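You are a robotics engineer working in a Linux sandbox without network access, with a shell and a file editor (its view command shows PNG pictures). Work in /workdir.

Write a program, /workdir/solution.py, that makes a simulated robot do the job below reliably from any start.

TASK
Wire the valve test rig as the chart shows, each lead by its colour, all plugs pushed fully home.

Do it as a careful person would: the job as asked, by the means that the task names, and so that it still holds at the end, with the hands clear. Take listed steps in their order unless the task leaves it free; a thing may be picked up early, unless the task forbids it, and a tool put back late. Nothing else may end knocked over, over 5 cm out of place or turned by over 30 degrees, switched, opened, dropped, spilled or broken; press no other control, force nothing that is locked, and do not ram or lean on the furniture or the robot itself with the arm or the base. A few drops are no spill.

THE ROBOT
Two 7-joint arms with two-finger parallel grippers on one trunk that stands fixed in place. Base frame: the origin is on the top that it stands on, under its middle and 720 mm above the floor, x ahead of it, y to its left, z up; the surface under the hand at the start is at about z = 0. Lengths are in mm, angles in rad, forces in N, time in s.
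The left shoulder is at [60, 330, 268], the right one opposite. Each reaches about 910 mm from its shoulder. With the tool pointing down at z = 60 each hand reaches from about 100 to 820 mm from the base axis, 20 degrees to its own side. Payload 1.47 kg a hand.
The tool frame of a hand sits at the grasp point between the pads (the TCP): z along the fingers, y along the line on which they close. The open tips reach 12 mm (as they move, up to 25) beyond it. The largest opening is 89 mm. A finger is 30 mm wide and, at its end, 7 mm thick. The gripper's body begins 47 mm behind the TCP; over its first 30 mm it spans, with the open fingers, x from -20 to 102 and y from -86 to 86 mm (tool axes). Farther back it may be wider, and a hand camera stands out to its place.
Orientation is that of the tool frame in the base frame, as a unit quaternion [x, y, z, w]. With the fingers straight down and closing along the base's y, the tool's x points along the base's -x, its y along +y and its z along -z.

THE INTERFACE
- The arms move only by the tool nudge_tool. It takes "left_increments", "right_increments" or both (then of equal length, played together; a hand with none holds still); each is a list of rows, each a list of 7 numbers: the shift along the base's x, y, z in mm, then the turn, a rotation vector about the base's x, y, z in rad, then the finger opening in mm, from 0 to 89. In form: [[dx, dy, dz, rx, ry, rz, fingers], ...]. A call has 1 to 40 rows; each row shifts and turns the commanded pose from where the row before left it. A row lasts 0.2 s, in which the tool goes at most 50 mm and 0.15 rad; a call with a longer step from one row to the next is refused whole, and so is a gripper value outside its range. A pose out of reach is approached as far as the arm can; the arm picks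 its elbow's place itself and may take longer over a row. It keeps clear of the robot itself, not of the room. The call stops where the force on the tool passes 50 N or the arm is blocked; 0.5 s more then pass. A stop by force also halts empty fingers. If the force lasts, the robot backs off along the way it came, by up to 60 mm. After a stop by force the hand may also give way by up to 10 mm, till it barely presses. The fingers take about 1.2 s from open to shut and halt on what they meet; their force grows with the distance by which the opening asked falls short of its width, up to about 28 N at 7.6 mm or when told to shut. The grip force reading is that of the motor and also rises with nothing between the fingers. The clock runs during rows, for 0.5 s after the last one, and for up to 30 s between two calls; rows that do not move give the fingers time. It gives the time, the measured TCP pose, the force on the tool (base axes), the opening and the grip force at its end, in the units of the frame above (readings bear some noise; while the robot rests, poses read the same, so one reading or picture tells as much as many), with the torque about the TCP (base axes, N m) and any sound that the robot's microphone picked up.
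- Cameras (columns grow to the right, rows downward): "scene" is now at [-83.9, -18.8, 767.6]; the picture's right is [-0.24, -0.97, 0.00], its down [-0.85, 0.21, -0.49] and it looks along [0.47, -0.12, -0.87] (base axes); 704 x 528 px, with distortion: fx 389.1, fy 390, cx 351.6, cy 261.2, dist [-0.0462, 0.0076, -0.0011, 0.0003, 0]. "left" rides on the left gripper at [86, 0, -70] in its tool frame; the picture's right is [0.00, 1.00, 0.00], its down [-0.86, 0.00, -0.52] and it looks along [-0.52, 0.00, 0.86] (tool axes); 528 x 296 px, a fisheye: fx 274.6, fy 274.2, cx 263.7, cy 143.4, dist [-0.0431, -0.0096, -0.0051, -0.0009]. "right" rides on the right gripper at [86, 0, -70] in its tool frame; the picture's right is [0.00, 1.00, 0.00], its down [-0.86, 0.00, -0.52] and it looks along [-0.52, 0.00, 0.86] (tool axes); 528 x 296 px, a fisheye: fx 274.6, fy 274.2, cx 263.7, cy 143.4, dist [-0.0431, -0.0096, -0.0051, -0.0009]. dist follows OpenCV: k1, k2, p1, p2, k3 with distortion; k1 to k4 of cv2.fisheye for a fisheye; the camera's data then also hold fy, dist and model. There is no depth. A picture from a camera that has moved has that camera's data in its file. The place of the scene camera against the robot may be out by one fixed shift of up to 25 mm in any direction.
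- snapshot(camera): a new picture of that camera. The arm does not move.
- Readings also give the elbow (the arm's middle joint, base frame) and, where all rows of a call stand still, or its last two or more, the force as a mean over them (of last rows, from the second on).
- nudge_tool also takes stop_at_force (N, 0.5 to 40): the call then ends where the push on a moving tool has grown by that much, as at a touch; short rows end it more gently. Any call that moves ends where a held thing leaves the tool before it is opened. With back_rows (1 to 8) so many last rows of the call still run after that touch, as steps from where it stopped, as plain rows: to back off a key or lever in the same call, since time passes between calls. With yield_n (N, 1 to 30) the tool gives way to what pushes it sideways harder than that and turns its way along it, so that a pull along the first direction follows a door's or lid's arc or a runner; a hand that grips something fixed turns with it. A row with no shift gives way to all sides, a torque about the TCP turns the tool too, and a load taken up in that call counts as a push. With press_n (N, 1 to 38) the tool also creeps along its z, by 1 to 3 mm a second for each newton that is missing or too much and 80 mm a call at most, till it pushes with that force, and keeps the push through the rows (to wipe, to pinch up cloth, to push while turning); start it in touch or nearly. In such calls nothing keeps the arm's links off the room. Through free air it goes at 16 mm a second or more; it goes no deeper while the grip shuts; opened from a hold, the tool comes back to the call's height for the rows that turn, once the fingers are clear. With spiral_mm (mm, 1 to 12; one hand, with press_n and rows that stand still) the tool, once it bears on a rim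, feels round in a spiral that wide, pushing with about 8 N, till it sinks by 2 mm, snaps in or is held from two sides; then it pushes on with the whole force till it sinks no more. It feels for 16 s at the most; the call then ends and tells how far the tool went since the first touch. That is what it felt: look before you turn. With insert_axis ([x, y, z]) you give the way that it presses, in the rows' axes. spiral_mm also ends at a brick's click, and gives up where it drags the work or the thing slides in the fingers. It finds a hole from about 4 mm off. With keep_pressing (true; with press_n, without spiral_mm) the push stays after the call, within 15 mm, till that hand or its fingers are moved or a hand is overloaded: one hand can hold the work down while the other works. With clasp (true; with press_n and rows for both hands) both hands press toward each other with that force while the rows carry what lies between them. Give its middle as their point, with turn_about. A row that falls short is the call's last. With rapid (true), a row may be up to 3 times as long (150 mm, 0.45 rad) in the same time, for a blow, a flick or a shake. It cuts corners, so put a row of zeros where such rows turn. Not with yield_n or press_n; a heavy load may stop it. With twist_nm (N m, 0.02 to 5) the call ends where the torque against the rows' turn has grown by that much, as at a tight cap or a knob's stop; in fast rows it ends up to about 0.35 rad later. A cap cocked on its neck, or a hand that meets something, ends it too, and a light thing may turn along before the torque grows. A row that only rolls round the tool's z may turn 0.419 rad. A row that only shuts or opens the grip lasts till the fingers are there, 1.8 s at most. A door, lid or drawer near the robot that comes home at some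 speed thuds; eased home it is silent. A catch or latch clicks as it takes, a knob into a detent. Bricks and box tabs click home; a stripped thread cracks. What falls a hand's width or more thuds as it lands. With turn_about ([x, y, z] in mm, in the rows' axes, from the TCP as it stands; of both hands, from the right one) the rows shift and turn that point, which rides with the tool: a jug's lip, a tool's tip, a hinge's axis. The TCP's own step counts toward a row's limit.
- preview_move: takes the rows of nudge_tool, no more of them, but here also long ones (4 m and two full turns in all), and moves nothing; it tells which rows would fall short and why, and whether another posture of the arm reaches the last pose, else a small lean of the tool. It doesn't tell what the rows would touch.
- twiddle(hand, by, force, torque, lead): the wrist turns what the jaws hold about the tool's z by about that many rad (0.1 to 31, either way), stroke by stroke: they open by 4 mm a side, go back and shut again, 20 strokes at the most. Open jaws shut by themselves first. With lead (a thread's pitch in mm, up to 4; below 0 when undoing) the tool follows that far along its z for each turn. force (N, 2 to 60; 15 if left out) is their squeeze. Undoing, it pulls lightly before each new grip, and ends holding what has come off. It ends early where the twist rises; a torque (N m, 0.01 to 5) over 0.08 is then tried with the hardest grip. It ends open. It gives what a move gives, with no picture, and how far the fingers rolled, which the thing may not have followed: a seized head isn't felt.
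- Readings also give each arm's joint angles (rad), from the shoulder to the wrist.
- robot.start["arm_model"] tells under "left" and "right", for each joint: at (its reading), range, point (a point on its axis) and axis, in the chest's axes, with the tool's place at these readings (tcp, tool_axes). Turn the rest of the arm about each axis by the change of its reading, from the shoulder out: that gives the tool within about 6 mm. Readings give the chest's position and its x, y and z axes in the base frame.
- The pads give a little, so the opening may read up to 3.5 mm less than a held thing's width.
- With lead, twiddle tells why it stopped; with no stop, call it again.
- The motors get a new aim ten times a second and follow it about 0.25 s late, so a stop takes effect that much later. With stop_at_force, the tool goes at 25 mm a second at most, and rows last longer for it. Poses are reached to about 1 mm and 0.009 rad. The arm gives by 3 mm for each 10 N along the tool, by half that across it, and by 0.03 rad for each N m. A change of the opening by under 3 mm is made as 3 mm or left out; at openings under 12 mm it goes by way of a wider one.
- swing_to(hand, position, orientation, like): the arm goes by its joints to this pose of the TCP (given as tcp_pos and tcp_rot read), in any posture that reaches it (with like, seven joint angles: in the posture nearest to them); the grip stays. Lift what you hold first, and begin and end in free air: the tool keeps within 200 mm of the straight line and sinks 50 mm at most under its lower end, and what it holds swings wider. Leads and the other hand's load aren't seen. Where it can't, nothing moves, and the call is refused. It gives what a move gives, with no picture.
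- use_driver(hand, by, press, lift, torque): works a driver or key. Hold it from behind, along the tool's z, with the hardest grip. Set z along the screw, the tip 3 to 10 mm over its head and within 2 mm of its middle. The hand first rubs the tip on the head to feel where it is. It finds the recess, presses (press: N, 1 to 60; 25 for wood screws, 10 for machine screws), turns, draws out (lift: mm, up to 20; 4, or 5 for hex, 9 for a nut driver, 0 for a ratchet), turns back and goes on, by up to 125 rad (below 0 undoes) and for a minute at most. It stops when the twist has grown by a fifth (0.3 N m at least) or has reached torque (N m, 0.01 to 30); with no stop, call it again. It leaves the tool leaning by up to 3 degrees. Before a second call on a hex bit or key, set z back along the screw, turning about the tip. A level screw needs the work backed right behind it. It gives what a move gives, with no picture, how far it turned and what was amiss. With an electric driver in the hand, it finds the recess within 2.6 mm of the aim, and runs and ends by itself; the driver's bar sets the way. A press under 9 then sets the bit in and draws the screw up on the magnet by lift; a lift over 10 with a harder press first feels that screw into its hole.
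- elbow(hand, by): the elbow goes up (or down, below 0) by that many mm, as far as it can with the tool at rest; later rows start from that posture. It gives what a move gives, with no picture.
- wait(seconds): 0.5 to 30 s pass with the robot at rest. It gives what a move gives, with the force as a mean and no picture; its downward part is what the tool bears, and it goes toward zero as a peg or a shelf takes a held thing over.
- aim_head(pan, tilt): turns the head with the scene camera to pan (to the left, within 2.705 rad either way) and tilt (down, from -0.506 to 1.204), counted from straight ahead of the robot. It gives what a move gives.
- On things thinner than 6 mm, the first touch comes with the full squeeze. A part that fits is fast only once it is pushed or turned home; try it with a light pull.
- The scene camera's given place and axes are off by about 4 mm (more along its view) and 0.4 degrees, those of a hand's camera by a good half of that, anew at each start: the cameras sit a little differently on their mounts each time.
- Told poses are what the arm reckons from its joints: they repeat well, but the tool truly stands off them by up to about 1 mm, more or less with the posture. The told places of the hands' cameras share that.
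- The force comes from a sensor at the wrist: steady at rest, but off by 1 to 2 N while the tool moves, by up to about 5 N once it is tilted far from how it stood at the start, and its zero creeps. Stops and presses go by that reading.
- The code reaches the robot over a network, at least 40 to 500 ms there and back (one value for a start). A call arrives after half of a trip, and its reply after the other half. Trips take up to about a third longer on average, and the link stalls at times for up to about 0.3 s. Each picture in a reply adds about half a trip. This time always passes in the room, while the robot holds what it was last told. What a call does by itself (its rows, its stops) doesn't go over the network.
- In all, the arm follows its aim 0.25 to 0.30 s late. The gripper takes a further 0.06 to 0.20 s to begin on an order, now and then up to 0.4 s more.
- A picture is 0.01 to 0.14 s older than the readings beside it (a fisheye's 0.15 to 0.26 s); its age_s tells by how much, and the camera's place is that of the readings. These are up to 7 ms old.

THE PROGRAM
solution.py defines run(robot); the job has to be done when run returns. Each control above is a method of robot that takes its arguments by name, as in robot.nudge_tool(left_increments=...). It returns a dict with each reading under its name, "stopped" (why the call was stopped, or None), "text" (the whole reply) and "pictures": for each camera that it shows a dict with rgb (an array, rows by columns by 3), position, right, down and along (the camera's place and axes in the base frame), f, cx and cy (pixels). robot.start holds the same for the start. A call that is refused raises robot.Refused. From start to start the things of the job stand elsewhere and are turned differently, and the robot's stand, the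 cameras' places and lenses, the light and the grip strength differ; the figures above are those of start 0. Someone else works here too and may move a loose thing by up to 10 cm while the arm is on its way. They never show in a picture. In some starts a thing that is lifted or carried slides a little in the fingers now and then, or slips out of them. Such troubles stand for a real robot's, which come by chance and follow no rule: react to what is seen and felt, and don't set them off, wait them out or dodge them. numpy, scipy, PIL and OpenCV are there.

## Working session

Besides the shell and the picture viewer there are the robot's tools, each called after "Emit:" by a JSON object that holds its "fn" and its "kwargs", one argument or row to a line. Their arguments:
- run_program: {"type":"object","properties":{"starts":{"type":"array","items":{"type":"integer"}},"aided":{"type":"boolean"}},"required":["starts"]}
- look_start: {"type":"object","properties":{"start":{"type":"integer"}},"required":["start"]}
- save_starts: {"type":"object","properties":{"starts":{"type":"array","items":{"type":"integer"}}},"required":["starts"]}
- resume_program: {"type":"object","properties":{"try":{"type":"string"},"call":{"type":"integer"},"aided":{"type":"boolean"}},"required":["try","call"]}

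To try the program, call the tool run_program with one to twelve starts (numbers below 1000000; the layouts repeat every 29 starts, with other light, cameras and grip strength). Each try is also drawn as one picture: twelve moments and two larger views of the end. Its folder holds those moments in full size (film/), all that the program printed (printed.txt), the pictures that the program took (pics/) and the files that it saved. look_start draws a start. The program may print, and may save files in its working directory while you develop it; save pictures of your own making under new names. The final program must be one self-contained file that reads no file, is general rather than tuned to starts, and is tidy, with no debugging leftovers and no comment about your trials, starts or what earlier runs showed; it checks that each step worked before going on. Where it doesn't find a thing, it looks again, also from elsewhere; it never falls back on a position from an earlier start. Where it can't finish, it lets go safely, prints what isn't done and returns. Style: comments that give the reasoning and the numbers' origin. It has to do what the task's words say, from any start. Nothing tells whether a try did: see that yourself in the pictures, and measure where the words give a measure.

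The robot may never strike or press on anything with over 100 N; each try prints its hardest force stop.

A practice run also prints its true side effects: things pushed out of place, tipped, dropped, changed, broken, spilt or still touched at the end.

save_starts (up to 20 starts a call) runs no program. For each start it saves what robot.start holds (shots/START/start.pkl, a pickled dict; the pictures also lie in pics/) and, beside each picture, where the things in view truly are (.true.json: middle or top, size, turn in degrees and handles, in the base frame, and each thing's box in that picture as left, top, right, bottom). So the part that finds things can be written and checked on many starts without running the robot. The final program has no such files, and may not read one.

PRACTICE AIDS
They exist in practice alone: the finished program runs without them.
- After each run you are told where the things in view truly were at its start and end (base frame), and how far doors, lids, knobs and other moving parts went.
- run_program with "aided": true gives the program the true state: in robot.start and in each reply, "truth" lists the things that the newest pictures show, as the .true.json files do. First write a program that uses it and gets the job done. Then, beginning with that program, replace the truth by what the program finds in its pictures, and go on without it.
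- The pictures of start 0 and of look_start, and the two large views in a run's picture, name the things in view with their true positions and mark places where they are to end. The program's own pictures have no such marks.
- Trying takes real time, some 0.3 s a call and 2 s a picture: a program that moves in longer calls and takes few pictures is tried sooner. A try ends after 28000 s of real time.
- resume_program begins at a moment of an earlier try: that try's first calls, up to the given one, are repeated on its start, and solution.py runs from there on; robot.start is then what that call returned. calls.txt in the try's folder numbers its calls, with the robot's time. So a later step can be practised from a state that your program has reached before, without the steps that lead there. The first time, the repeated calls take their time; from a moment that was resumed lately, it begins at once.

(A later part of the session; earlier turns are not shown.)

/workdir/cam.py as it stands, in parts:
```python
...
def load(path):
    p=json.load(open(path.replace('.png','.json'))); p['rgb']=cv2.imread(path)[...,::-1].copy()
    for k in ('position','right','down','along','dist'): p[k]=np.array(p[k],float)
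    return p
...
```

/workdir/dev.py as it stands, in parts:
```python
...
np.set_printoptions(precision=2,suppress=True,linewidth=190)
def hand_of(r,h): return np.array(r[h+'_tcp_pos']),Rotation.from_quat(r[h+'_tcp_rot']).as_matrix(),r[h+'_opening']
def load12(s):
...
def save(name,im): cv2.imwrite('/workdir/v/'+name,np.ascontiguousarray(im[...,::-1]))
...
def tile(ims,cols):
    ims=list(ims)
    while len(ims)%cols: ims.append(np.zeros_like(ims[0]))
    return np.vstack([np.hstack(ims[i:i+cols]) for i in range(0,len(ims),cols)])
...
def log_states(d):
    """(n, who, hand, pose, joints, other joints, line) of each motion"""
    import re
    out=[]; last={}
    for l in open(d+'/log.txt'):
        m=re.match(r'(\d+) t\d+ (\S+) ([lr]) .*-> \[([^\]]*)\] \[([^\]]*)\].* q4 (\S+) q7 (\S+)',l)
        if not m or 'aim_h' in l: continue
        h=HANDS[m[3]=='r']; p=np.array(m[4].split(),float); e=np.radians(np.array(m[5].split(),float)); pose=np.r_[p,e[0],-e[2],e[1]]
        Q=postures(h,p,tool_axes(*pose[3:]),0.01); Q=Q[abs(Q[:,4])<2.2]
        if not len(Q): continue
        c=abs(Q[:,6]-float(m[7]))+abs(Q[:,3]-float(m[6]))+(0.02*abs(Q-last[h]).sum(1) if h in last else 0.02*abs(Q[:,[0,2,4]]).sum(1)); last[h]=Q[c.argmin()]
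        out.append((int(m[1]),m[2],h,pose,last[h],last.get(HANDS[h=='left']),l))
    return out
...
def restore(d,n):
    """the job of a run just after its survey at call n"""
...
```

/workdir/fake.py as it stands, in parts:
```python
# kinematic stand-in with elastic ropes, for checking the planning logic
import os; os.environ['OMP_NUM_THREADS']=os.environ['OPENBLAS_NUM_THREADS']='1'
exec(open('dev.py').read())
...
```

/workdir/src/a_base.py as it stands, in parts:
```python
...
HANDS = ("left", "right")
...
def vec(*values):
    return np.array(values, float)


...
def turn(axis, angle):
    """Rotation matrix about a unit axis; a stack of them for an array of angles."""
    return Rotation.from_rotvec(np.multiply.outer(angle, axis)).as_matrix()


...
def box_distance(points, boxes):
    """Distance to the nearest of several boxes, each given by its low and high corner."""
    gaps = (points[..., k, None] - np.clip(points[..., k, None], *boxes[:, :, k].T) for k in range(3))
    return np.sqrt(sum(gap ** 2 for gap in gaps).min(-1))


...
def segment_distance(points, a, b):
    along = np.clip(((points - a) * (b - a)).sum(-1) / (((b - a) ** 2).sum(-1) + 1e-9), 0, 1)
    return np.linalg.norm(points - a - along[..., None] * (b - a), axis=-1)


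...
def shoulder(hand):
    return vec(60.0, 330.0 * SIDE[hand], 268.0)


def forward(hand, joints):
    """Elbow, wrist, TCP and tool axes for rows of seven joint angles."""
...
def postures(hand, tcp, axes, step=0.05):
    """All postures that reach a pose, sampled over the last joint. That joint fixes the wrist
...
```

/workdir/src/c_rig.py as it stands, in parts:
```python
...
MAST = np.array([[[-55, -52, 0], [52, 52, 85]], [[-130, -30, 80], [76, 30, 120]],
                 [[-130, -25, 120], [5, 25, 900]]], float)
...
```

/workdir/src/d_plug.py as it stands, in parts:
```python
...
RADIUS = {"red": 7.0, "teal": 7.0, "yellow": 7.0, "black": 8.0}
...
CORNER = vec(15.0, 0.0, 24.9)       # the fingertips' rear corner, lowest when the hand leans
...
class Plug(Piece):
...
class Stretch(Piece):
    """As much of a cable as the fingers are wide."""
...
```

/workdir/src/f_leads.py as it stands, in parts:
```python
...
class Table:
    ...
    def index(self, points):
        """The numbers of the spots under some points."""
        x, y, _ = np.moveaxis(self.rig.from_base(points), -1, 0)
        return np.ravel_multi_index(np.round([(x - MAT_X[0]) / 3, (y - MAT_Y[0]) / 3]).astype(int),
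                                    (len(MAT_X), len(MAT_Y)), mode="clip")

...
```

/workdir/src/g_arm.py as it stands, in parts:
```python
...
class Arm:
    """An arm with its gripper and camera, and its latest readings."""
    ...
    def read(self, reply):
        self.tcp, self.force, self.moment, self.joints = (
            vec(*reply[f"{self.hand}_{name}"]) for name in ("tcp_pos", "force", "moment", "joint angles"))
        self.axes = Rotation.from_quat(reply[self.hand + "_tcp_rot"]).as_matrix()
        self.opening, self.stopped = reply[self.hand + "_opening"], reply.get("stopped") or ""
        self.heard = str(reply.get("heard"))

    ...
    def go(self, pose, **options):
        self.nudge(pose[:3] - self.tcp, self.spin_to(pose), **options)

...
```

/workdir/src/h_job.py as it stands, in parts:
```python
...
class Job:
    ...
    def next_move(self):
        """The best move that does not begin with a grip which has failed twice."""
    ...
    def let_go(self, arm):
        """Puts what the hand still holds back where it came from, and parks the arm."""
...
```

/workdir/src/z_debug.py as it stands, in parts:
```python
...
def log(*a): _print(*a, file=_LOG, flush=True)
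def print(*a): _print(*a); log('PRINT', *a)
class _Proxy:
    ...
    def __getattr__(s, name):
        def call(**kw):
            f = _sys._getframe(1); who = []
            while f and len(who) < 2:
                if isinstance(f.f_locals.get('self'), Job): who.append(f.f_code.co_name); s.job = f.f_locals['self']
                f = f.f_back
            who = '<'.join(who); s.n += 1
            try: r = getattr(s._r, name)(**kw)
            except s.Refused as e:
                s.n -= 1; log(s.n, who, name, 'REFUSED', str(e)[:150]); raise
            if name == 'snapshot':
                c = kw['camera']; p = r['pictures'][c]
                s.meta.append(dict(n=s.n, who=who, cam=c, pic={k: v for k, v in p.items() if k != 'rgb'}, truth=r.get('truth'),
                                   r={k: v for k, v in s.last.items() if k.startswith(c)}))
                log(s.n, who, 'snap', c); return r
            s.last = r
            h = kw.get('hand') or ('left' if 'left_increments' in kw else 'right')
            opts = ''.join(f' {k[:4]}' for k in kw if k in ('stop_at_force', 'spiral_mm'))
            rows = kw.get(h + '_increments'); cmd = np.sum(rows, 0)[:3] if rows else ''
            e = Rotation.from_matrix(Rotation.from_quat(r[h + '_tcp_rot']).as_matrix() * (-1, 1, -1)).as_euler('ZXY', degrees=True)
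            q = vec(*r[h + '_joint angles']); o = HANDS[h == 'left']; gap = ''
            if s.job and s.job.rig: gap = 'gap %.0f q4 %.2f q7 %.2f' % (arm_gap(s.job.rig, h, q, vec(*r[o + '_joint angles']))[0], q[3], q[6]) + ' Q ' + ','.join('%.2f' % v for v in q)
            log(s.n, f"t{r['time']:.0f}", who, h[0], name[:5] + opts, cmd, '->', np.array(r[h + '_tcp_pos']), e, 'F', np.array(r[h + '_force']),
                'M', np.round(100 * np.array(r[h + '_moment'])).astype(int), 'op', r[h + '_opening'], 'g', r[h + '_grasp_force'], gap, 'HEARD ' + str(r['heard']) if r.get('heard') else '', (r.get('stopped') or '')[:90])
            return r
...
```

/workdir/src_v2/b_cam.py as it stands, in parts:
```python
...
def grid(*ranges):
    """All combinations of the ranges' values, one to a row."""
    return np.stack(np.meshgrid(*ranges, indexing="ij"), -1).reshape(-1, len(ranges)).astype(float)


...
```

```bash
cd /workdir; cat > t43.py <<'E'
import os; os.environ['OMP_NUM_THREADS']=os.environ['OPENBLAS_NUM_THREADS']='1'
exec(open('dev.py').read())
import re
class Rec(Stub):
    def __init__(s,job): s.job=job; s.out=[]; s.r=dict(job.robot.start)
    def rep(s,h,p,R,q,op=None):
        s.r.update({h+'_tcp_pos':p,h+'_tcp_rot':Rotation.from_matrix(R).as_quat(),h+'_joint angles':q})
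        if op is not None: s.r[h+'_opening']=op
        return dict(s.r)
    def swing_to(s,hand,position,orientation,like):
        s.out.append((hand,vec(*position),vec(*like))); return s.rep(hand,vec(*position),Rotation.from_quat(orientation).as_matrix(),vec(*like))
    def nudge_tool(s,**kw):
        h='left' if 'left_increments' in kw else 'right'; a=s.job.arms[h=='right']; rows=np.array(kw[h+'_increments']); d=rows.sum(0); g=rows[-1,6]
        p=a.tcp+d[:3]; R=Rotation.from_rotvec(d[3:6]).as_matrix()@a.axes; p[2]-=min((p+R@CORNER)[2],0); Q=postures(h,p,R,0.02); q=Q[np.abs(Q-a.joints).sum(1).argmin()] if abs(d[:6]).max()>0 else a.joints
        return s.rep(h,p,R,q,g or s.wide)
Arm.look=lambda a:None; Plug.find_again=Stretch.find_again=lambda p,v,r:p; Plug.hemmed_in=lambda p,v:False
Job.insert=lambda j,arm,end,seat:arm.go(seat)
cases=[]
for s in (4,9,11,16,19,22):
    d=f'runs/025_start{s}'; L=open(d+'/log.txt').read().split('\n'); sv=None; seen=set()
    for i,l in enumerate(L):
        if l.startswith('SURVEY'): sv=int(l.split()[1])
        if l.startswith('DO'): do=l
        m=re.search(r' Q (\S+)',l)
        if m: q=vec(*map(float,m[1].split(','))); 
        if 'REFUSED' in l:
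            key=tuple(np.round(q/0.2))
            if key in seen: continue
            seen.add(key)
            try:
                job=restore(d,sv); rb=Rec(job)
                for a in job.arms: a.robot=rb
                mv=job.next_move(); rb.wide=2*RADIUS[mv[1].colour] if mv[0].__name__=='connect' else 3
                mv[0](*mv[1:]); job.let_go(mv[2])
            except Exception as e: print('ERR',repr(e))
            if not rb.out: continue
            Q=np.array([o[2] for o in rb.out]); k=abs(Q-q).sum(1).argmin()
            if k+1<len(Q):
                print(s,l.split()[0],l.split()[1],rb.out[k][0],'err %.2f'%abs(Q[k]-q).max(),'\n    ',rb.out[k][1].round(),q,'\n    ',rb.out[k+1][1].round(),Q[k+1],flush=True); cases.append((s,int(l.split()[0]),rb.out[k][0],q,Q[k+1],abs(Q[k]-q).max()))
pickle.dump(cases,open('refused.pkl','wb'))
E
time python3 t43.py 2>&1 | cut -c1-140
```

```text
4 458 approach<take right err 0.01 
     [ 426. -159.  355.] [-0.48 -0.69  0.5   2.33 -2.26 -0.66  0.96] 
     [ 535. -248.  584.] [-0.32 -0.63  0.29  2.2  -1.7   0.04  0.09]
4 471 approach<take right err 0.01 
     [ 427. -161.  356.] [-0.49 -0.69  0.51  2.33 -2.27 -0.66  0.97] 
     [ 535. -250.  585.] [-0.33 -0.64  0.29  2.2  -1.69  0.03  0.09]
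4 514 approach<take left err 0.01 
     [444. 204. 360.] [-0.52 -0.66  0.45  2.32 -2.32 -0.62  0.87] 
     [218. 291. 250.] [-0.71 -0.7   0.68  2.45 -2.89 -1.31  1.7 ]
4 716 approach<take right err 0.02 
     [ 199. -240.  250.] [-0.59 -0.74  0.77  2.44 -2.81 -1.36  1.88] 
     [ 199. -240.  201.] [-0.59 -0.7   0.85  2.54 -2.76 -1.22  1.9 ]
4 730 approach<take right err 0.03 
     [ 425. -133.  314.] [-0.5  -0.73  0.64  2.43 -2.15 -0.54  0.91] 
     [ 198. -240.  190.] [-0.7  -0.79  0.91  2.58 -2.68 -1.23  1.75]
4 898 approach<take right err 0.03 
     [380. -64. 304.] [-0.33 -0.7   0.65  2.43 -2.13 -0.57  1.1 ] 
     [ 521. -156.  539.] [-0.21 -0.64  0.4   2.26 -1.61  0.11  0.21]
4 911 approach<take right err 0.02 
     [438. -78. 392.] [-0.1  -0.64  0.39  2.43 -1.93 -0.29 -1.52] 
     [ 181. -174.  190.] [-0.2  -0.69  0.65  2.63 -2.6  -1.09 -1.15]
4 922 approach<take right err 0.04 
     [436. -75. 391.] [-0.08 -0.64  0.38  2.44 -1.92 -0.28 -1.46] 
     [ 180. -174.  190.] [-0.18 -0.69  0.64  2.63 -2.61 -1.08 -1.05]
4 967 approach<take right err 0.02 
     [351. -42. 302.] [-0.25 -0.71  0.64  2.44 -2.12 -0.59  1.23] 
     [ 506. -130.  536.] [-0.14 -0.65  0.39  2.28 -1.6   0.09  0.3 ]
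4 980 approach<take right err 0.02 
     [349. -40. 302.] [-0.22 -0.7   0.63  2.44 -2.13 -0.58  1.24] 
     [ 145. -200.  190.] [-0.32 -0.74  0.88  2.59 -2.69 -1.25  2.2 ]
4 995 approach<take right err 0.03 
     [ 160. -168.  250.] [-0.05 -0.76  0.55  2.51 -2.68 -1.26 -0.83] 
     [ 160. -168.  200.] [-0.1  -0.76  0.63  2.63 -2.61 -1.14 -0.9 ]
4 1061 travel<take right err 0.04 
     [ 136. -173.  102.] [ 0.53 -0.97  0.71  3.01  0.56  1.23 -0.47] 
     [ 136. -173.   52.] [ 0.37 -0.88  1.02  3.05  0.84  1.07 -0.6 ]
9 104 travel<connect left err 0.05 
     [295. 215. 102.] [-0.13 -0.72  0.61  2.98  0.76  0.81  1.75] 
     [285. 217. 100.] [-0.18 -0.91  0.78  3.03  0.91  0.9   2.05]
9 137 travel<connect left err 0.03 
     [296. 213. 102.] [-0.17 -0.72  0.66  2.97  0.79  0.83  1.69] 
     [285. 216. 100.] [-0.19 -0.9   0.77  3.03  0.91  0.9   2.  ]
9 298 travel<tow left err 0.04 
     [240. 198.  51.] [ 0.12 -0.56  0.77  3.04  0.5   0.67 -1.26] 
     [228. 194.  51.] [ 0.17 -0.61  0.8   3.05  0.56  0.7  -1.3 ]
9 331 travel<tow left err 0.04 
     [240. 198.  51.] [ 0.13 -0.56  0.76  3.04  0.51  0.67 -1.26] 
     [228. 194.  51.] [ 0.17 -0.61  0.8   3.05  0.56  0.7  -1.3 ]
9 567 travel<take right err 0.03 
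     [ 179. -175.  103.] [ 0.19 -0.98  0.89  2.95  0.65  1.22 -0.88] 
     [ 179. -175.  147.] [ 0.16 -1.08  0.78  2.87  0.56  1.39 -0.9 ]
9 597 approach<take right err 0.02 
     [ 190. -143.  250.] [-0.42 -0.78  0.76  2.43 -2.52 -1.33 -1.24] 
     [ 190. -143.  200.] [-0.35 -0.7   0.81  2.53 -2.51 -1.15 -1.2 ]
9 713 travel<take right err 0.04 
     [ 246. -235.  103.] [ 0.09 -0.84  0.71  3.    0.34  0.98 -1.37] 
     [ 246. -235.   53.] [ 0.   -0.64  0.89  3.05  0.43  0.72 -1.35]
9 744 travel<take right err 0.01 
     [ 243. -196.  101.] [ 0.05 -0.83  0.77  2.96  0.56  0.98 -1.4 ] 
     [ 243. -196.   51.] [-0.01 -0.61  0.92  3.01  0.64  0.71 -1.4 ]
9 928 travel<connect left err 0.01 
     [285. 210. 100.] [-0.1  -0.75  0.61  3.    0.76  0.84  1.66] 
     [274. 215.  99.] [-0.17 -0.98  0.81  3.06  0.95  0.95  2.05]
9 965 travel<connect left err 0.01 
     [290. 200. 100.] [-0.09 -0.72  0.65  2.98  0.79  0.81  1.81] 
     [274. 208.  99.] [-0.16 -1.    0.85  3.05  0.98  0.96  2.15]
9 1002 travel<tow right err 0.01 
     [ 273. -122.   51.] [-0.22 -0.47  1.17  2.87  0.94  0.57  2.11] 
     [ 263. -160.   51.] [-0.09 -0.53  0.96  2.97  0.93  0.61  1.85]
9 1041 travel<tow right err 0.02 
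     [ 271. -125.   51.] [-0.19 -0.46  1.13  2.88  0.92  0.56  2.1 ] 
     [ 261. -163.   51.] [-0.08 -0.54  0.96  2.98  0.94  0.62  1.85]
11 517 travel<tow left err 0.15 
     [192. 214.  51.] [-0.76 -0.29  1.08  2.83 -2.49 -0.59 -2.49] 
     [156. 194.  51.] [-0.6  -0.48  1.06  2.93 -2.26 -0.69 -2.5 ]
11 558 approach<take right err 0.03 
     [ 447. -180.  322.] [-0.64 -0.76  0.64  2.44 -2.12 -0.55  0.68] 
     [ 217. -268.  190.] [-0.84 -0.8   0.89  2.58 -2.69 -1.19  1.5 ]
11 795 park<let_go left err 0.08 
     [218. 281. 103.] [-0.87 -0.44  0.76  2.79 -2.6  -0.81 -2.53] 
     [218. 281. 146.] [-0.87 -0.59  0.7   2.73 -2.61 -1.01 -2.55]
16 384 travel<take right err 0.03 
     [ 125. -165.  102.] [ 0.69 -0.93  0.64  3.01  0.48  1.17 -0.58] 
     [ 125. -165.   52.] [ 0.53 -0.81  0.96  3.06  0.75  0.99 -0.7 ]
16 399 travel<take right err 0.04 
     [ 125. -169.  102.] [ 0.66 -0.98  0.69  3.02  0.53  1.21 -0.68] 
     [ 125. -169.   52.] [ 0.45 -0.95  1.09  3.06  0.88  1.11 -0.85]
16 412 approach<take right err 0.04 
     [380.  -6. 445.] [ 0.15 -0.66  0.33  2.35 -1.99 -0.3  -1.32] 
     [ 129. -133.  190.] [ 0.03 -0.71  0.73  2.61 -2.56 -1.1  -1.05]
16 545 travel<tow right err 0.11 
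     [ 172. -379.   54.] [-1.36 -0.44  0.6   2.98  0.53  1.14  0.08] 
     [ 183. -391.   54.] [-1.53 -0.5   0.79  2.97  0.61  1.19 -0.  ]
16 657 travel<take left err 0.04 
     [166. 170. 102.] [ 0.6  -0.84  0.59  3.    0.37  1.06 -0.93] 
     [166. 170.  52.] [ 0.47 -0.7   0.85  3.06  0.57  0.83 -1.  ]
16 909 approach<take right err 0.03 
     [378.  -2. 442.] [ 0.19 -0.64  0.3   2.34 -2.   -0.28 -1.26] 
     [ 129. -133.  190.] [ 0.09 -0.68  0.7   2.6  -2.59 -1.08 -0.95]
19 146 park<let_go left err 0.00 
     [ 238. -233.  103.] [ 1.31  0.48 -0.06  1.8   0.09  0.78  2.7 ] 
     [ 238. -233.  147.] [ 1.33  0.42 -0.09  1.76  0.1   0.88  2.7 ]
22 78 travel<tow left err 0.05 
     [360.  52.  54.] [-0.17  0.36  1.16  2.78  0.89 -0.57  2.4 ] 
     [332.  64.  54.] [-0.43  0.33  1.37  2.92  0.68 -0.54  2.45]
22 116 park<let_go left err 0.02 
     [308.  78.  54.] [-0.45 -0.55  1.64  2.77  2.19  0.26  1.68] 
     [308.  78. 103.] [-0.14 -0.78  1.35  2.88  1.72  0.42  2.2 ]
real	2m9.179s
user	2m7.842s
sys	0m1.991s
```

```bash
cd /workdir; cat > t44.py <<'E'
exec(open('dev.py').read())
import re
acc=[]
for d in sorted(glob.glob('runs/02[0-9]_*')):
    prev={}
    for l in open(d+'/log.txt'):
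        m=re.search(r'^(\d+) t\d+ \S+ ([lr]) (swing|nudge).* Q (\S+)',l)
        if m:
            q=vec(*map(float,m[4].split(',')))
            if m[3]=='swing': acc.append((HANDS[m[2]=='r'],q,prev.get(m[2],q),d[-7:],int(m[1])))
            prev[m[2]]=q
C=pickle.load(open('refused.pkl','rb'))
def feats(h,q):
    e,w,t,R=(x[0] for x in forward(h,q)); s=shoulder(h); base=s*(1,1,0); cam=t+R@vec(88,0,-72); body=t-100*R[:,2]; fl=t-170*R[:,2]
    return np.array([q[3],np.linalg.norm(w-s),segment_distance(w,s,e),segment_distance(fl,s,e),np.linalg.norm(fl-s),segment_distance(body,s,e),segment_distance(body,base,s),segment_distance(cam,s,e),segment_distance(cam,base,s),segment_distance(cam,e,w),box_distance(np.array([t,body,cam]),MAST).min()])
names='q4 w-s w-up fl-up fl-s body-up body-col cam-up cam-col cam-fore mast'.split()
A=np.array([feats(h,q) for h,q,*_ in acc]); print(len(A)); print(names); np.set_printoptions(precision=2,formatter={'float':lambda v:'%7.2f'%v if abs(v)<4 else '%7.0f'%v})
for p in (0,0.2,1,5,99,100): print('%5s'%p,' '*12,np.percentile(A,p,0))
for s,n,h,q0,q1,err in C: print('%2d %4d %5s    '%(s,n,h),feats(h,q1),'from',feats(h,q0)[[0,1,4]])
pickle.dump(acc,open('accepted.pkl','wb'))
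E
python3 t44.py
```

```text
Traceback (most recent call last):
  File "/workdir/t44.py", line 6, in <module>
    for l in open(d+'/log.txt'):
             ~~~~^^^^^^^^^^^^^^
FileNotFoundError: [Errno 2] No such file or directory: 'runs/021_start16/log.txt'
```

```bash
cd /workdir; sed -i "s#glob.glob('runs/02\[0-9\]_\*')#glob.glob('runs/02[05]_*')#" t44.py; python3 t44.py
```

```text
3136
['q4', 'w-s', 'w-up', 'fl-up', 'fl-s', 'body-up', 'body-col', 'cam-up', 'cam-col', 'cam-fore', 'mast']
    0              [   0.93     163     163     146     146     148     144     103     104      94      40]
  0.2              [   1.12     163     163     152     152     157     154     121     114      94      52]
    1              [   1.41     169     169     171     174     172     159     153     126     122      82]
    5              [   1.61     193     193     209     210     210     204     197     175     142     118]
   99              [   3.04     568     351     457     624     504     630     570     679     240     605]
  100              [   3.06     626     351     459     673     513     699     586     778     240     733]
 4  458 right     [   2.20     407     342     416     452     478     500     524     540     240     480] from [   2.33     372     333]
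 4  471 right     [   2.20     407     342     416     452     478     500     524     540     240     480] from [   2.33     372     332]
 4  514  left     [   2.45     338     311     212     235     187     191     235     236     199     302] from [   2.32     375     333]
 4  716 right     [   2.54     314     295     201     215     182     182     253     253     199     240] from [   2.44     343     242]
 4  730 right     [   2.58     304     288     197     210     180     180     252     252     203     232] from [   2.43     345     322]
 4  898 right     [   2.26     389     336     414     441     473     487     528     540     239     436] from [   2.43     345     322]
 4  911 right     [   2.63     290     278     197     203     189     189     113     112     213     191] from [   2.43     345     356]
 4  922 right     [   2.63     290     278     196     202     188     188     108     107     214     191] from [   2.44     343     354]
 4  967 right     [   2.28     385     335     411     437     470     483     529     541     239     417] from [   2.44     343     319]
 4  980 right     [   2.59     300     285     193     205     173     174     255     254     190     186] from [   2.44     343     319]
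 4  995 right     [   2.63     289     277     193     201     183     183      96      96     210     180] from [   2.51     323     229]
 4 1061 right     [   3.05     166     166     210     210     225     192     317     274     235     115] from [   3.01     178     204]
 9  104  left     [   3.03     171     171     225     225     246     236     200     166     195     280] from [   2.98     187     243]
 9  137  left     [   3.03     172     172     226     226     246     237     203     169     196     280] from [   2.97     190     245]
 9  298  left     [   3.05     166     166     231     231     251     222     318     279     218     157] from [   3.04     169     236]
 9  331  left     [   3.05     166     166     231     231     251     222     318     279     218     157] from [   3.04     169     236]
 9  567 right     [   2.87     220     219     228     228     213     211     297     290     229     162] from [   2.95     196     222]
 9  597 right     [   2.53     317     297     220     234     219     220     140     140     209     179] from [   2.43     345     259]
 9  713 right     [   3.05     166     166     230     230     248     218     308     259     217     184] from [   3.00     181     224]
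 9  744 right     [   3.01     177     177     240     240     260     232     325     287     215     174] from [   2.96     193     236]
 9  928  left     [   3.06     163     163     216     216     238     227     194     157     195     271] from [   3.00     181     236]
 9  965  left     [   3.05     165     165     218     218     240     230     192     154     192     267] from [   2.98     187     243]
 9 1002 right     [   2.97     190     190     256     256     282     257     249     195     201     230] from [   2.87     220     285]
 9 1041 right     [   2.98     187     187     252     252     279     253     246     192     201     230] from [   2.88     217     283]
11  517  left     [   2.93     203     203     168     168     201     163     221     158     183     176] from [   2.83     231     179]
11  558 right     [   2.58     303     287     197     208     181     181     242     241     208     252] from [   2.44     343     321]
11  795  left     [   2.73     260     254     173     175     168     167     207     198     182     290] from [   2.79     243     168]
16  384 right     [   3.06     164     164     212     212     227     195     319     275     233      75] from [   3.01     178     207]
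16  399 right     [   3.06     164     164     208     208     224     190     314     270     230      71] from [   3.02     175     202]
16  412 right     [   2.61     296     282     204     212     200     200     118     117     213     136] from [   2.35     367     373]
16  545 right     [   2.97     191     191     219     219     218     176     302     227     240     363] from [   2.98     187     218]
16  657  left     [   3.06     163     163     221     221     237     205     318     274     227      87] from [   3.00     181     218]
16  909 right     [   2.60     298     284     205     212     199     199     116     115     214     136] from [   2.34     369     376]
19  146  left     [   1.76     506     351     455     577     495     582     451     504     179     219] from [   1.80     497     574]
22   78  left     [   2.92     206     205     298     299     352     328     334     268     184     213] from [   2.78     246     327]
22  116  left     [   2.88     215     214     265     265     312     301     286     243     190     183] from [   2.77     249     275]
```

```bash
cd /workdir; cat > t45.py <<'E'
exec(open('dev.py').read())
acc=pickle.load(open('accepted.pkl','rb')); C=pickle.load(open('refused.pkl','rb')); A=np.array([a[1] for a in acc])
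W=vec(0.3,1,1,3,1,1,0.3)
for s,n,h,q0,q1,err in C:
    k=np.argsort(np.linalg.norm((A-q1)*W,axis=1))[:2]
    print('%2d %4d %s'%(s,n,h[0]),q1,'from',q0)
    for j in k[:1]: print('      ',acc[j][0][0],' ',A[j],'from',acc[j][2],acc[j][3:])
E
python3 t45.py
```

```text
 4  458 r [-0.32 -0.63  0.29  2.2  -1.7   0.04  0.09] from [-0.48 -0.69  0.5   2.33 -2.26 -0.66  0.96]
       r   [-0.3  -0.64  0.28  2.2  -1.7   0.04  0.09] from [-0.17 -0.6   0.08  2.06 -1.11  0.72 -0.79] ('_start4', 470)
 4  471 r [-0.33 -0.64  0.29  2.2  -1.69  0.03  0.09] from [-0.49 -0.69  0.51  2.33 -2.27 -0.66  0.97]
       r   [-0.3  -0.64  0.28  2.2  -1.7   0.04  0.09] from [-0.17 -0.6   0.08  2.06 -1.11  0.72 -0.79] ('_start4', 470)
 4  514 l [-0.71 -0.7   0.68  2.45 -2.89 -1.31  1.7 ] from [-0.52 -0.66  0.45  2.32 -2.32 -0.62  0.87]
       r   [-0.59 -0.74  0.77  2.44 -2.81 -1.36  1.88] from [-0.41 -0.68  0.53  2.31 -2.26 -0.66  1.02] ('_start4', 716)
 4  716 r [-0.59 -0.7   0.85  2.54 -2.76 -1.22  1.9 ] from [-0.59 -0.74  0.77  2.44 -2.81 -1.36  1.88]
       r   [-0.95 -0.62  0.92  2.49 -2.78 -1.07  1.3 ] from [-1.3  -0.63  1.24  2.45 -2.63 -0.96  1.18] ('_start9', 859)
 4  730 r [-0.7  -0.79  0.91  2.58 -2.68 -1.23  1.75] from [-0.5  -0.73  0.64  2.43 -2.15 -0.54  0.91]
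       l   [-0.85 -0.75  0.84  2.57 -2.78 -1.04  0.94] from [-0.48 -0.7   0.47  2.36 -2.15 -0.25  0.17] ('start11', 539)
 4  898 r [-0.21 -0.64  0.4   2.26 -1.61  0.11  0.21] from [-0.33 -0.7   0.65  2.43 -2.13 -0.57  1.1 ]
       r   [-0.18 -0.65  0.39  2.27 -1.62  0.12  0.2 ] from [-0.08 -0.61  0.15  2.11 -1.06  0.78 -0.72] ('_start4', 884)
 4  911 r [-0.2  -0.69  0.65  2.63 -2.6  -1.09 -1.15] from [-0.1  -0.64  0.39  2.43 -1.93 -0.29 -1.52]
       l   [-0.7  -0.67  0.61  2.65 -2.62 -1.11 -1.73] from [-0.51 -0.64  0.4   2.47 -2.11 -0.47 -1.88] ('_start4', 542)
 4  922 r [-0.18 -0.69  0.64  2.63 -2.61 -1.08 -1.05] from [-0.08 -0.64  0.38  2.44 -1.92 -0.28 -1.46]
       l   [-0.7  -0.67  0.61  2.65 -2.62 -1.11 -1.73] from [-0.51 -0.64  0.4   2.47 -2.11 -0.47 -1.88] ('_start4', 542)
 4  967 r [-0.14 -0.65  0.39  2.28 -1.6   0.09  0.3 ] from [-0.25 -0.71  0.64  2.44 -2.12 -0.59  1.23]
       r   [-0.11 -0.65  0.37  2.28 -1.6   0.1   0.29] from [-0.04 -0.6   0.14  2.12 -1.04  0.76 -0.66] ('_start4', 966)
 4  980 r [-0.32 -0.74  0.88  2.59 -2.69 -1.25  2.2 ] from [-0.22 -0.7   0.63  2.44 -2.13 -0.58  1.24]
       l   [-0.85 -0.75  0.84  2.57 -2.78 -1.04  0.94] from [-0.48 -0.7   0.47  2.36 -2.15 -0.25  0.17] ('start11', 539)
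 4  995 r [-0.1  -0.76  0.63  2.63 -2.61 -1.14 -0.9 ] from [-0.05 -0.76  0.55  2.51 -2.68 -1.26 -0.83]
       l   [-0.7  -0.67  0.61  2.65 -2.62 -1.11 -1.73] from [-0.51 -0.64  0.4   2.47 -2.11 -0.47 -1.88] ('_start4', 542)
 4 1061 r [ 0.37 -0.88  1.02  3.05  0.84  1.07 -0.6 ] from [ 0.53 -0.97  0.71  3.01  0.56  1.23 -0.47]
       r   [ 0.19 -0.98  0.89  2.95  0.66  1.22 -0.88] from [ 0.14 -1.1   0.8   2.87  0.58  1.41 -0.92] ('_start9', 580)
 9  104 l [-0.18 -0.91  0.78  3.03  0.91  0.9   2.05] from [-0.13 -0.72  0.61  2.98  0.76  0.81  1.75]
       l   [-0.13 -0.84  0.67  3.03  0.83  0.88  1.75] from [-0.04 -0.69  0.51  2.98  0.67  0.83  1.51] ('_start9', 891)
 9  137 l [-0.19 -0.9   0.77  3.03  0.91  0.9   2.  ] from [-0.17 -0.72  0.66  2.97  0.79  0.83  1.69]
       l   [-0.13 -0.84  0.67  3.03  0.83  0.88  1.75] from [-0.04 -0.69  0.51  2.98  0.67  0.83  1.51] ('_start9', 891)
 9  298 l [ 0.17 -0.61  0.8   3.05  0.56  0.7  -1.3 ] from [ 0.12 -0.56  0.77  3.04  0.5   0.67 -1.26]
       l   [ 0.13 -0.56  0.76  3.04  0.51  0.67 -1.26] from [ 0.13 -0.51  0.69  3.02  0.4   0.64 -1.23] ('_start9', 331)
 9  331 l [ 0.17 -0.61  0.8   3.05  0.56  0.7  -1.3 ] from [ 0.13 -0.56  0.76  3.04  0.51  0.67 -1.26]
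       l   [ 0.13 -0.56  0.76  3.04  0.51  0.67 -1.26] from [ 0.13 -0.51  0.69  3.02  0.4   0.64 -1.23] ('_start9', 331)
 9  567 r [ 0.16 -1.08  0.78  2.87  0.56  1.39 -0.9 ] from [ 0.19 -0.98  0.89  2.95  0.65  1.22 -0.88]
       r   [ 0.14 -1.1   0.8   2.87  0.58  1.4  -0.92] from [ 0.19 -0.98  0.89  2.95  0.65  1.22 -0.88] ('_start9', 568)
 9  597 r [-0.35 -0.7   0.81  2.53 -2.51 -1.15 -1.2 ] from [-0.42 -0.78  0.76  2.43 -2.52 -1.33 -1.24]
       l   [-0.61 -0.63  0.65  2.57 -2.63 -1.12 -1.58] from [-0.68 -0.57  0.75  2.67 -2.56 -0.97 -1.65] ('_start4', 561)
 9  713 r [ 0.   -0.64  0.89  3.05  0.43  0.72 -1.35] from [ 0.09 -0.84  0.71  3.    0.34  0.98 -1.37]
       l   [ 0.12 -0.56  0.77  3.04  0.5   0.67 -1.26] from [ 0.12 -0.51  0.69  3.02  0.41  0.64 -1.23] ('_start9', 298)
 9  744 r [-0.01 -0.61  0.92  3.01  0.64  0.71 -1.4 ] from [ 0.05 -0.83  0.77  2.96  0.56  0.98 -1.4 ]
       r   [ 0.12 -0.58  0.99  2.95  0.66  0.75 -1.01] from [ 0.16 -0.8   0.86  2.9   0.62  1.02 -1.06] ('_start9', 1278)
 9  928 l [-0.17 -0.98  0.81  3.06  0.95  0.95  2.05] from [-0.1  -0.75  0.61  3.    0.76  0.84  1.66]
       l   [-0.13 -0.84  0.67  3.03  0.83  0.88  1.75] from [-0.04 -0.69  0.51  2.98  0.67  0.83  1.51] ('_start9', 891)
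 9  965 l [-0.16 -1.    0.85  3.05  0.98  0.96  2.15] from [-0.09 -0.72  0.65  2.98  0.79  0.81  1.81]
       l   [-0.13 -0.84  0.67  3.03  0.83  0.88  1.75] from [-0.04 -0.69  0.51  2.98  0.67  0.83  1.51] ('_start9', 891)
 9 1002 r [-0.09 -0.53  0.96  2.97  0.93  0.61  1.85] from [-0.22 -0.47  1.17  2.87  0.94  0.57  2.11]
       r   [ 0.21 -0.43  0.85  2.96  0.8   0.54  1.81] from [ 0.17 -0.7   0.8   2.9   0.77  0.86  1.75] ('_start9', 1311)
 9 1041 r [-0.08 -0.54  0.96  2.98  0.94  0.62  1.85] from [-0.19 -0.46  1.13  2.88  0.92  0.56  2.1 ]
       r   [ 0.21 -0.43  0.85  2.96  0.8   0.54  1.81] from [ 0.17 -0.7   0.8   2.9   0.77  0.86  1.75] ('_start9', 1311)
11  517 l [-0.6  -0.48  1.06  2.93 -2.26 -0.69 -2.5 ] from [-0.76 -0.29  1.08  2.83 -2.49 -0.59 -2.49]
       l   [-0.76 -0.29  1.08  2.83 -2.49 -0.59 -2.49] from [-1.15 -0.26  1.33  2.74 -2.52 -0.6  -2.6 ] ('start11', 517)
11  558 r [-0.84 -0.8   0.89  2.58 -2.69 -1.19  1.5 ] from [-0.64 -0.76  0.64  2.44 -2.12 -0.55  0.68]
       l   [-0.85 -0.75  0.84  2.57 -2.78 -1.04  0.94] from [-0.48 -0.7   0.47  2.36 -2.15 -0.25  0.17] ('start11', 539)
11  795 l [-0.87 -0.59  0.7   2.73 -2.61 -1.01 -2.55] from [-0.87 -0.44  0.76  2.79 -2.6  -0.81 -2.53]
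       l   [-0.7  -0.58  0.67  2.73 -2.59 -0.95 -1.75] from [-0.7  -0.67  0.61  2.65 -2.62 -1.11 -1.73] ('_start4', 543)
16  384 r [ 0.53 -0.81  0.96  3.06  0.75  0.99 -0.7 ] from [ 0.69 -0.93  0.64  3.01  0.48  1.17 -0.58]
       r   [ 0.52 -0.94  0.71  3.    0.52  1.18 -0.69] from [ 0.65 -0.97  0.47  2.93  0.31  1.31 -0.58] ('start16', 955)
16  399 r [ 0.45 -0.95  1.09  3.06  0.88  1.11 -0.85] from [ 0.66 -0.98  0.69  3.02  0.53  1.21 -0.68]
       r   [ 0.19 -0.98  0.89  2.95  0.66  1.22 -0.88] from [ 0.14 -1.1   0.8   2.87  0.58  1.41 -0.92] ('_start9', 580)
16  412 r [ 0.03 -0.71  0.73  2.61 -2.56 -1.1  -1.05] from [ 0.15 -0.66  0.33  2.35 -1.99 -0.3  -1.32]
       l   [-0.61 -0.63  0.65  2.57 -2.63 -1.12 -1.58] from [-0.68 -0.57  0.75  2.67 -2.56 -0.97 -1.65] ('_start4', 561)
16  545 r [-1.53 -0.5   0.79  2.97  0.61  1.19 -0.  ] from [-1.36 -0.44  0.6   2.98  0.53  1.14  0.08]
       r   [-1.36 -0.44  0.6   2.98  0.53  1.14  0.08] from [-1.09 -0.47  0.29  3.04  0.42  1.11  0.17] ('start16', 545)
16  657 l [ 0.47 -0.7   0.85  3.06  0.57  0.83 -1.  ] from [ 0.6  -0.84  0.59  3.    0.37  1.06 -0.93]
       l   [ 0.13 -0.56  0.76  3.04  0.51  0.67 -1.26] from [ 0.13 -0.51  0.69  3.02  0.4   0.64 -1.23] ('_start9', 331)
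16  909 r [ 0.09 -0.68  0.7   2.6  -2.59 -1.08 -0.95] from [ 0.19 -0.64  0.3   2.34 -2.   -0.28 -1.26]
       l   [-0.61 -0.63  0.65  2.57 -2.63 -1.12 -1.58] from [-0.68 -0.57  0.75  2.67 -2.56 -0.97 -1.65] ('_start4', 561)
19  146 l [ 1.33  0.42 -0.09  1.76  0.1   0.88  2.7 ] from [ 1.31  0.48 -0.06  1.8   0.09  0.78  2.7 ]
       l   [ 1.28  0.32 -0.1   1.76  0.09  0.96  2.65] from [ 1.11  0.14 -0.09  1.76  0.07  1.25  1.34] ('start19', 129)
22   78 l [-0.43  0.33  1.37  2.92  0.68 -0.54  2.45] from [-0.17  0.36  1.16  2.78  0.89 -0.57  2.4 ]
       l   [-0.17  0.36  1.16  2.78  0.89 -0.57  2.4 ] from [-0.09  0.39  1.04  2.67  0.94 -0.53  2.3 ] ('start22', 78)
22  116 l [-0.14 -0.78  1.35  2.88  1.72  0.42  2.2 ] from [-0.45 -0.55  1.64  2.77  2.19  0.26  1.68]
       r   [-0.35 -0.71  1.49  2.77  1.19  0.65  2.75] from [-0.2  -0.86  1.23  2.77  1.06  0.87  2.8 ] ('_start9', 1252)
```

```bash
cd /workdir; cat > t46.py <<'E'
exec(open('dev.py').read())
acc=pickle.load(open('accepted.pkl','rb')); C=pickle.load(open('refused.pkl','rb'))
skip={(4,458),(4,471),(4,898),(4,967),(9,567),(19,146)}
A=np.array([a[1] for a in acc]); Rf=np.array([c[4] for c in C if c[:2] not in skip]); tags=[c[:2] for c in C if c[:2] not in skip]
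def pts(Q):
    Q=Q.copy(); Q[:,0]=0; e,w,t,R=forward('right',Q); s=shoulder('right')
    return dict(w=w-s,fl=t-170*R[:,:,2]-s,up=t-247*R[:,:,2]-s,body=t-90*R[:,:,2]-s,cam=t+R@vec(88,0,-72)-s)
a,r=pts(A),pts(Rf)
import matplotlib; matplotlib.use('Agg'); import matplotlib.pyplot as P
f,ax=P.subplots(2,3,figsize=(15,10)); fl=abs(A[:,4])>2; fr=abs(Rf[:,4])>2
for row,(k,ma,mr) in zip(ax,(('w',~fl,~fr),('fl',fl,fr))):
    m=ma&(np.linalg.norm(a[k],axis=1)<260)
    for x,(i,j) in zip(row,((0,1),(0,2),(1,2))):
        x.scatter(a[k][m,i],a[k][m,j],s=5,c='g'); x.scatter(r[k][mr,i],r[k][mr,j],s=20,c='r'); x.set_aspect('equal'); x.set_title(k+' '+'xyz'[i]+'xyz'[j]); x.grid()
P.tight_layout(); P.savefig('v/a.png',dpi=70)
E
python3 t46.py
```

```text
Traceback (most recent call last):
  File "/workdir/t46.py", line 9, in <module>
    import matplotlib; matplotlib.use('Agg'); import matplotlib.pyplot as P
    ^^^^^^^^^^^^^^^^^
ModuleNotFoundError: No module named 'matplotlib'
```

View /workdir/v/a.png

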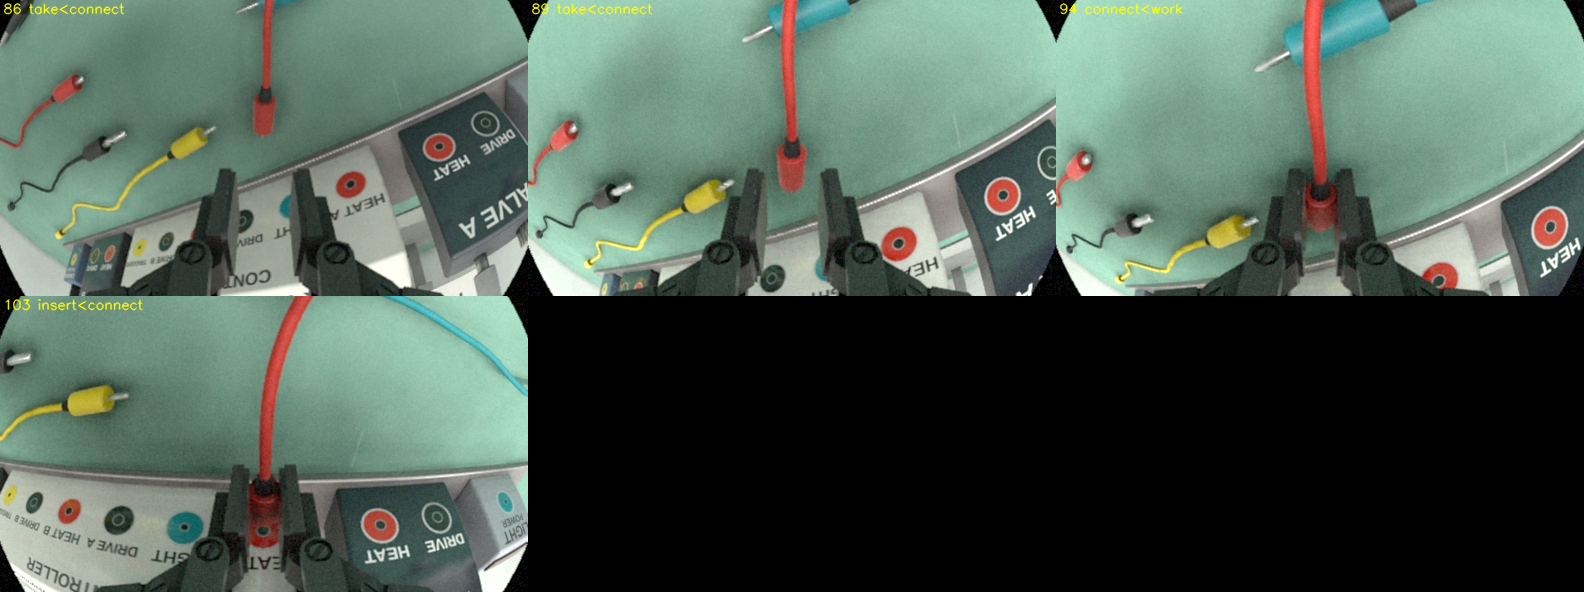

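```bash
cd /workdir; python3 - <<'E'
s=open('t46.py').read()
s=s[:s.index('import matplotlib')]+'''
fl=abs(A[:,4])>2; fr=abs(Rf[:,4])>2; ims=[]
for k,ma,mr in (('w',~fl,~fr),('fl',fl,fr)):
    m=ma&(np.linalg.norm(a[k],axis=1)<260)
    for i,j in ((0,1),(0,2),(1,2)):
        im=np.full((500,500,3),255,'u1')
        for g in range(0,501,50): cv2.line(im,(g,0),(g,500),(220,220,220) if g!=250 else (0,0,0)); cv2.line(im,(0,g),(500,g),(220,220,220) if g!=250 else (0,0,0))
        for P,c,rad in ((a[k][m],(0,160,0),2),(r[k][mr],(255,0,0),3)):
            for p in P: cv2.circle(im,(int(250+p[i]),int(250-p[j])),rad,c,-1)
        cv2.putText(im,k+' '+'xyz'[i]+'xyz'[j],(5,20),0,.6,(0,0,255)); ims.append(im)
save('a.png',tile(ims,3))
'''
open('t46.py','w').write(s)
E
python3 t46.py
```

```text
(no output)
```

View /workdir/v/a.png

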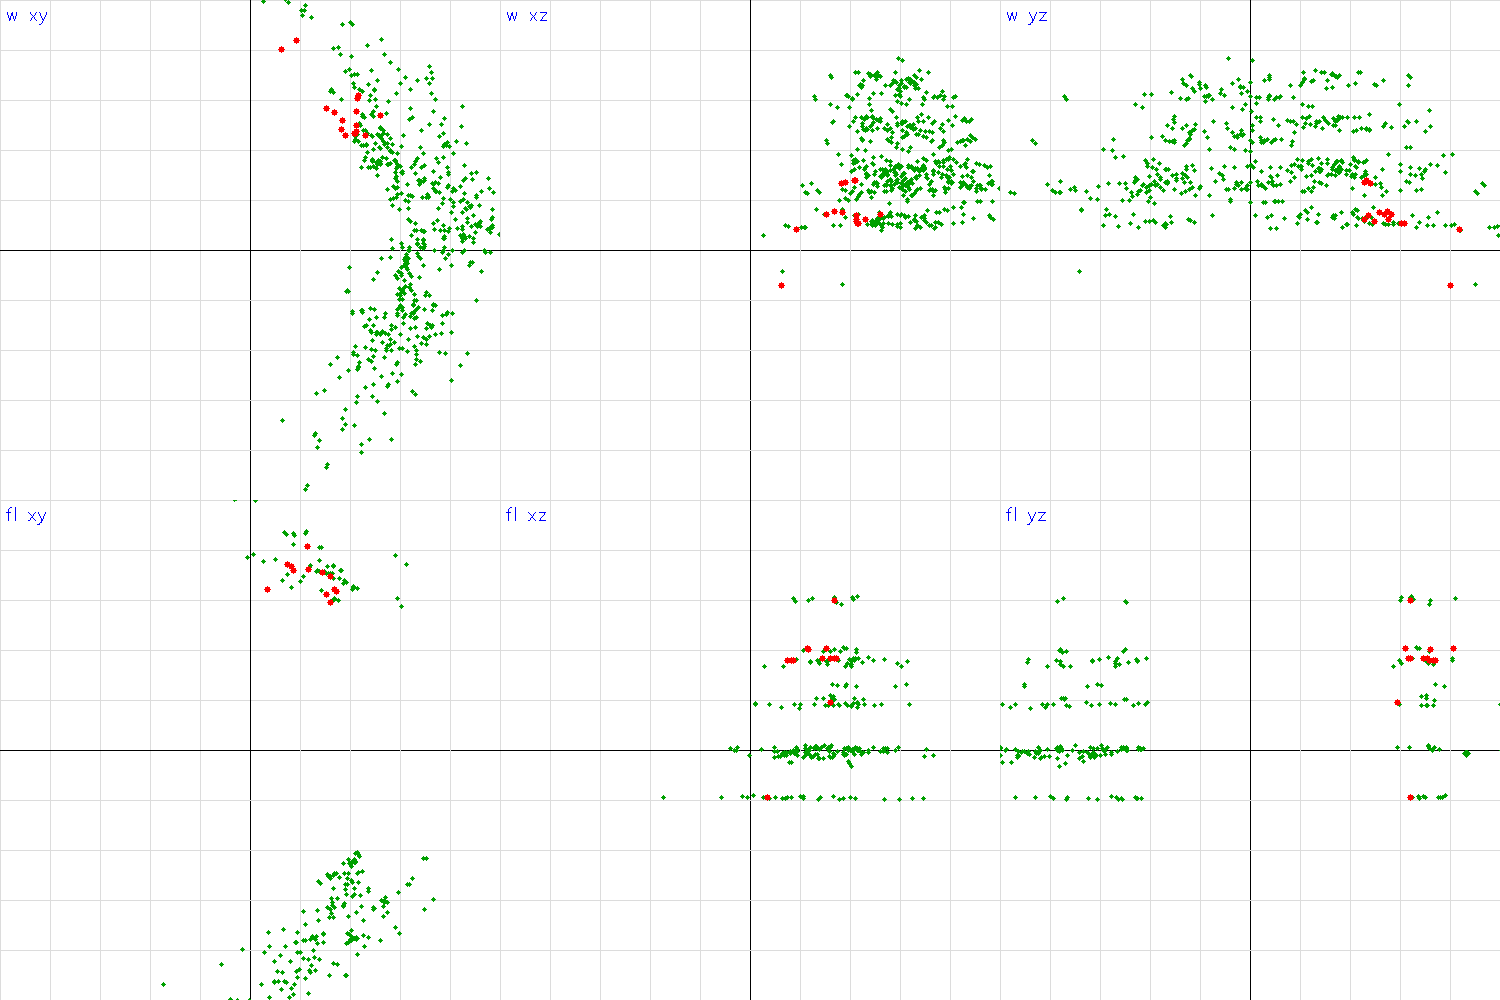

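```bash
cd /workdir; cat > t47.py <<'E'
exec(open('dev.py').read())
acc=pickle.load(open('accepted.pkl','rb')); C=pickle.load(open('refused.pkl','rb'))
skip={(4,458),(4,471),(4,898),(4,967),(9,567),(19,146)}
A=np.array([a[1] for a in acc]); Rf=np.array([c[4] for c in C if c[:2] not in skip]); tags=[c[:2] for c in C if c[:2] not in skip]
def frames(Q):
    Q=Q.copy(); Q[:,0]=0; e,w,t,R=forward('right',Q); s=shoulder('right'); F6=R@turn(Z,-Q[:,6]-np.pi); F5=F6@turn(Y,-Q[:,5]); F4=F5@turn(Z,-Q[:,4])
    return w-s,F4,F5,F6,t-s,R
a=frames(A); keep=(np.linalg.norm(a[0],axis=1)<400); A=A[keep]; a=frames(A); r=frames(Rf)
print(len(A),len(Rf))
def dist(f,x):
    w,F4,F5,F6,t,R=f; c0=vec(0,0,0); c1=vec(x[0],x[1],x[2])
    P=[w+F5@x[3:6], w+F6@vec(-76,0,0)+F6@vec(0,0,x[6]), t-170*R[:,:,2], t-100*R[:,:,2], t+R@vec(88,0,-72)]
    return np.array([segment_distance(p,c0,c1)-rad for p,rad in zip(P,x[7:12])])
def loss(x):
    da,dr=dist(a,x).min(0),dist(r,x).min(0)
    return np.logaddexp(0,-da/2).sum()*0.5+np.logaddexp(0,dr/2).sum()+1e-4*((x-x0)**2).sum()
x0=vec(0,75,0,0,0,0,0,120,120,110,100,60); best=None; rnd=np.random.RandomState(0)
for k in range(25):
    o=optimize.minimize(loss,x0+rnd.randn(12)*20,method='L-BFGS-B')
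    if best is None or o.fun<best.fun: best=o
x=best.x; print(best.fun,x); da,dr=dist(a,x),dist(r,x); print(np.sort(da.min(0))[:30].round(1))
for t,d in zip(tags,dr.T): print(t,d.round(1))
E
python3 t47.py
```

```text
1781 30
23.517681397536478 [-28.77 109.4   28.65  32.62 -23.25  16.35  -3.89 128.86  83.02 103.6  131.45  60.05]
[-11.2  -7.4  -1.4  -0.3  -0.    0.1   0.2   0.3   1.    1.4   1.4   1.6   1.6   1.9   2.    2.1   2.8   3.    3.2   3.3   3.4   3.6   3.9   3.9   4.1   4.7   5.    5.1   5.2   5.3]
(4, 514) [186.4 153.4  69.3   2.4  86.6]
(4, 716) [149.8 109.8  30.  -23.6 102.2]
(4, 730) [134.8  94.4  14.4 -35.3  96.5]
(4, 911) [152.7 103.9  35.7  -2.9  37.9]
(4, 922) [153.  103.9  36.3  -1.8  32.1]
(4, 980) [134.9  96.6  14.1 -39.3 108.7]
(4, 995) [151.3 105.4  32.7 -11.1  10.2]
(4, 1061) [-19.5 109.4  89.8  85.8 245.2]
(9, 104) [ -7.2 128.5 109.4 105.8 140.3]
(9, 137) [ -6.  129.8 110.3 106.3 143. ]
(9, 298) [ -3.6 134.1 120.  117.1 241.2]
(9, 331) [ -3.6 134.1 120.  117.1 241.2]
(9, 597) [159.7 112.9  43.2   1.   36.6]
(9, 713) [ -4.7 126.7 115.8 113.3 230.6]
(9, 744) [ -3.  131.3 120.9 120.8 236.6]
(9, 928) [-14.4 119.4 100.6  98.2 133.7]
(9, 965) [-15.6 117.2  99.9  98.7 131.6]
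(9, 1002) [ -0.2 135.8 130.8 135.7 188.5]
(9, 1041) [ -1.9 133.9 128.8 133.7 185.8]
(11, 517) [ 55.5 -10.9  -0.9  29.  151.6]
(11, 558) [135.3  93.   15.5 -30.6  85. ]
(11, 795) [126.4  74.7  13.8 -10.  136.7]
(16, 384) [-15.9 115.6  95.7  90.5 247. ]
(16, 399) [-23.7 102.5  85.8  83.8 236.2]
(16, 412) [150.1 101.3  33.4  -4.4  29.1]
(16, 545) [ 14.7 145.2 101.8  77.9 239.3]
(16, 657) [ -8.2 126.7 108.5 102.7 245. ]
(16, 909) [154.  104.1  37.6   0.6  28.7]
(22, 78) [-18.   90.6 128.6 160.3 236.7]
(22, 116) [ -4.8  83.5 109.5 135.5 197.8]
```

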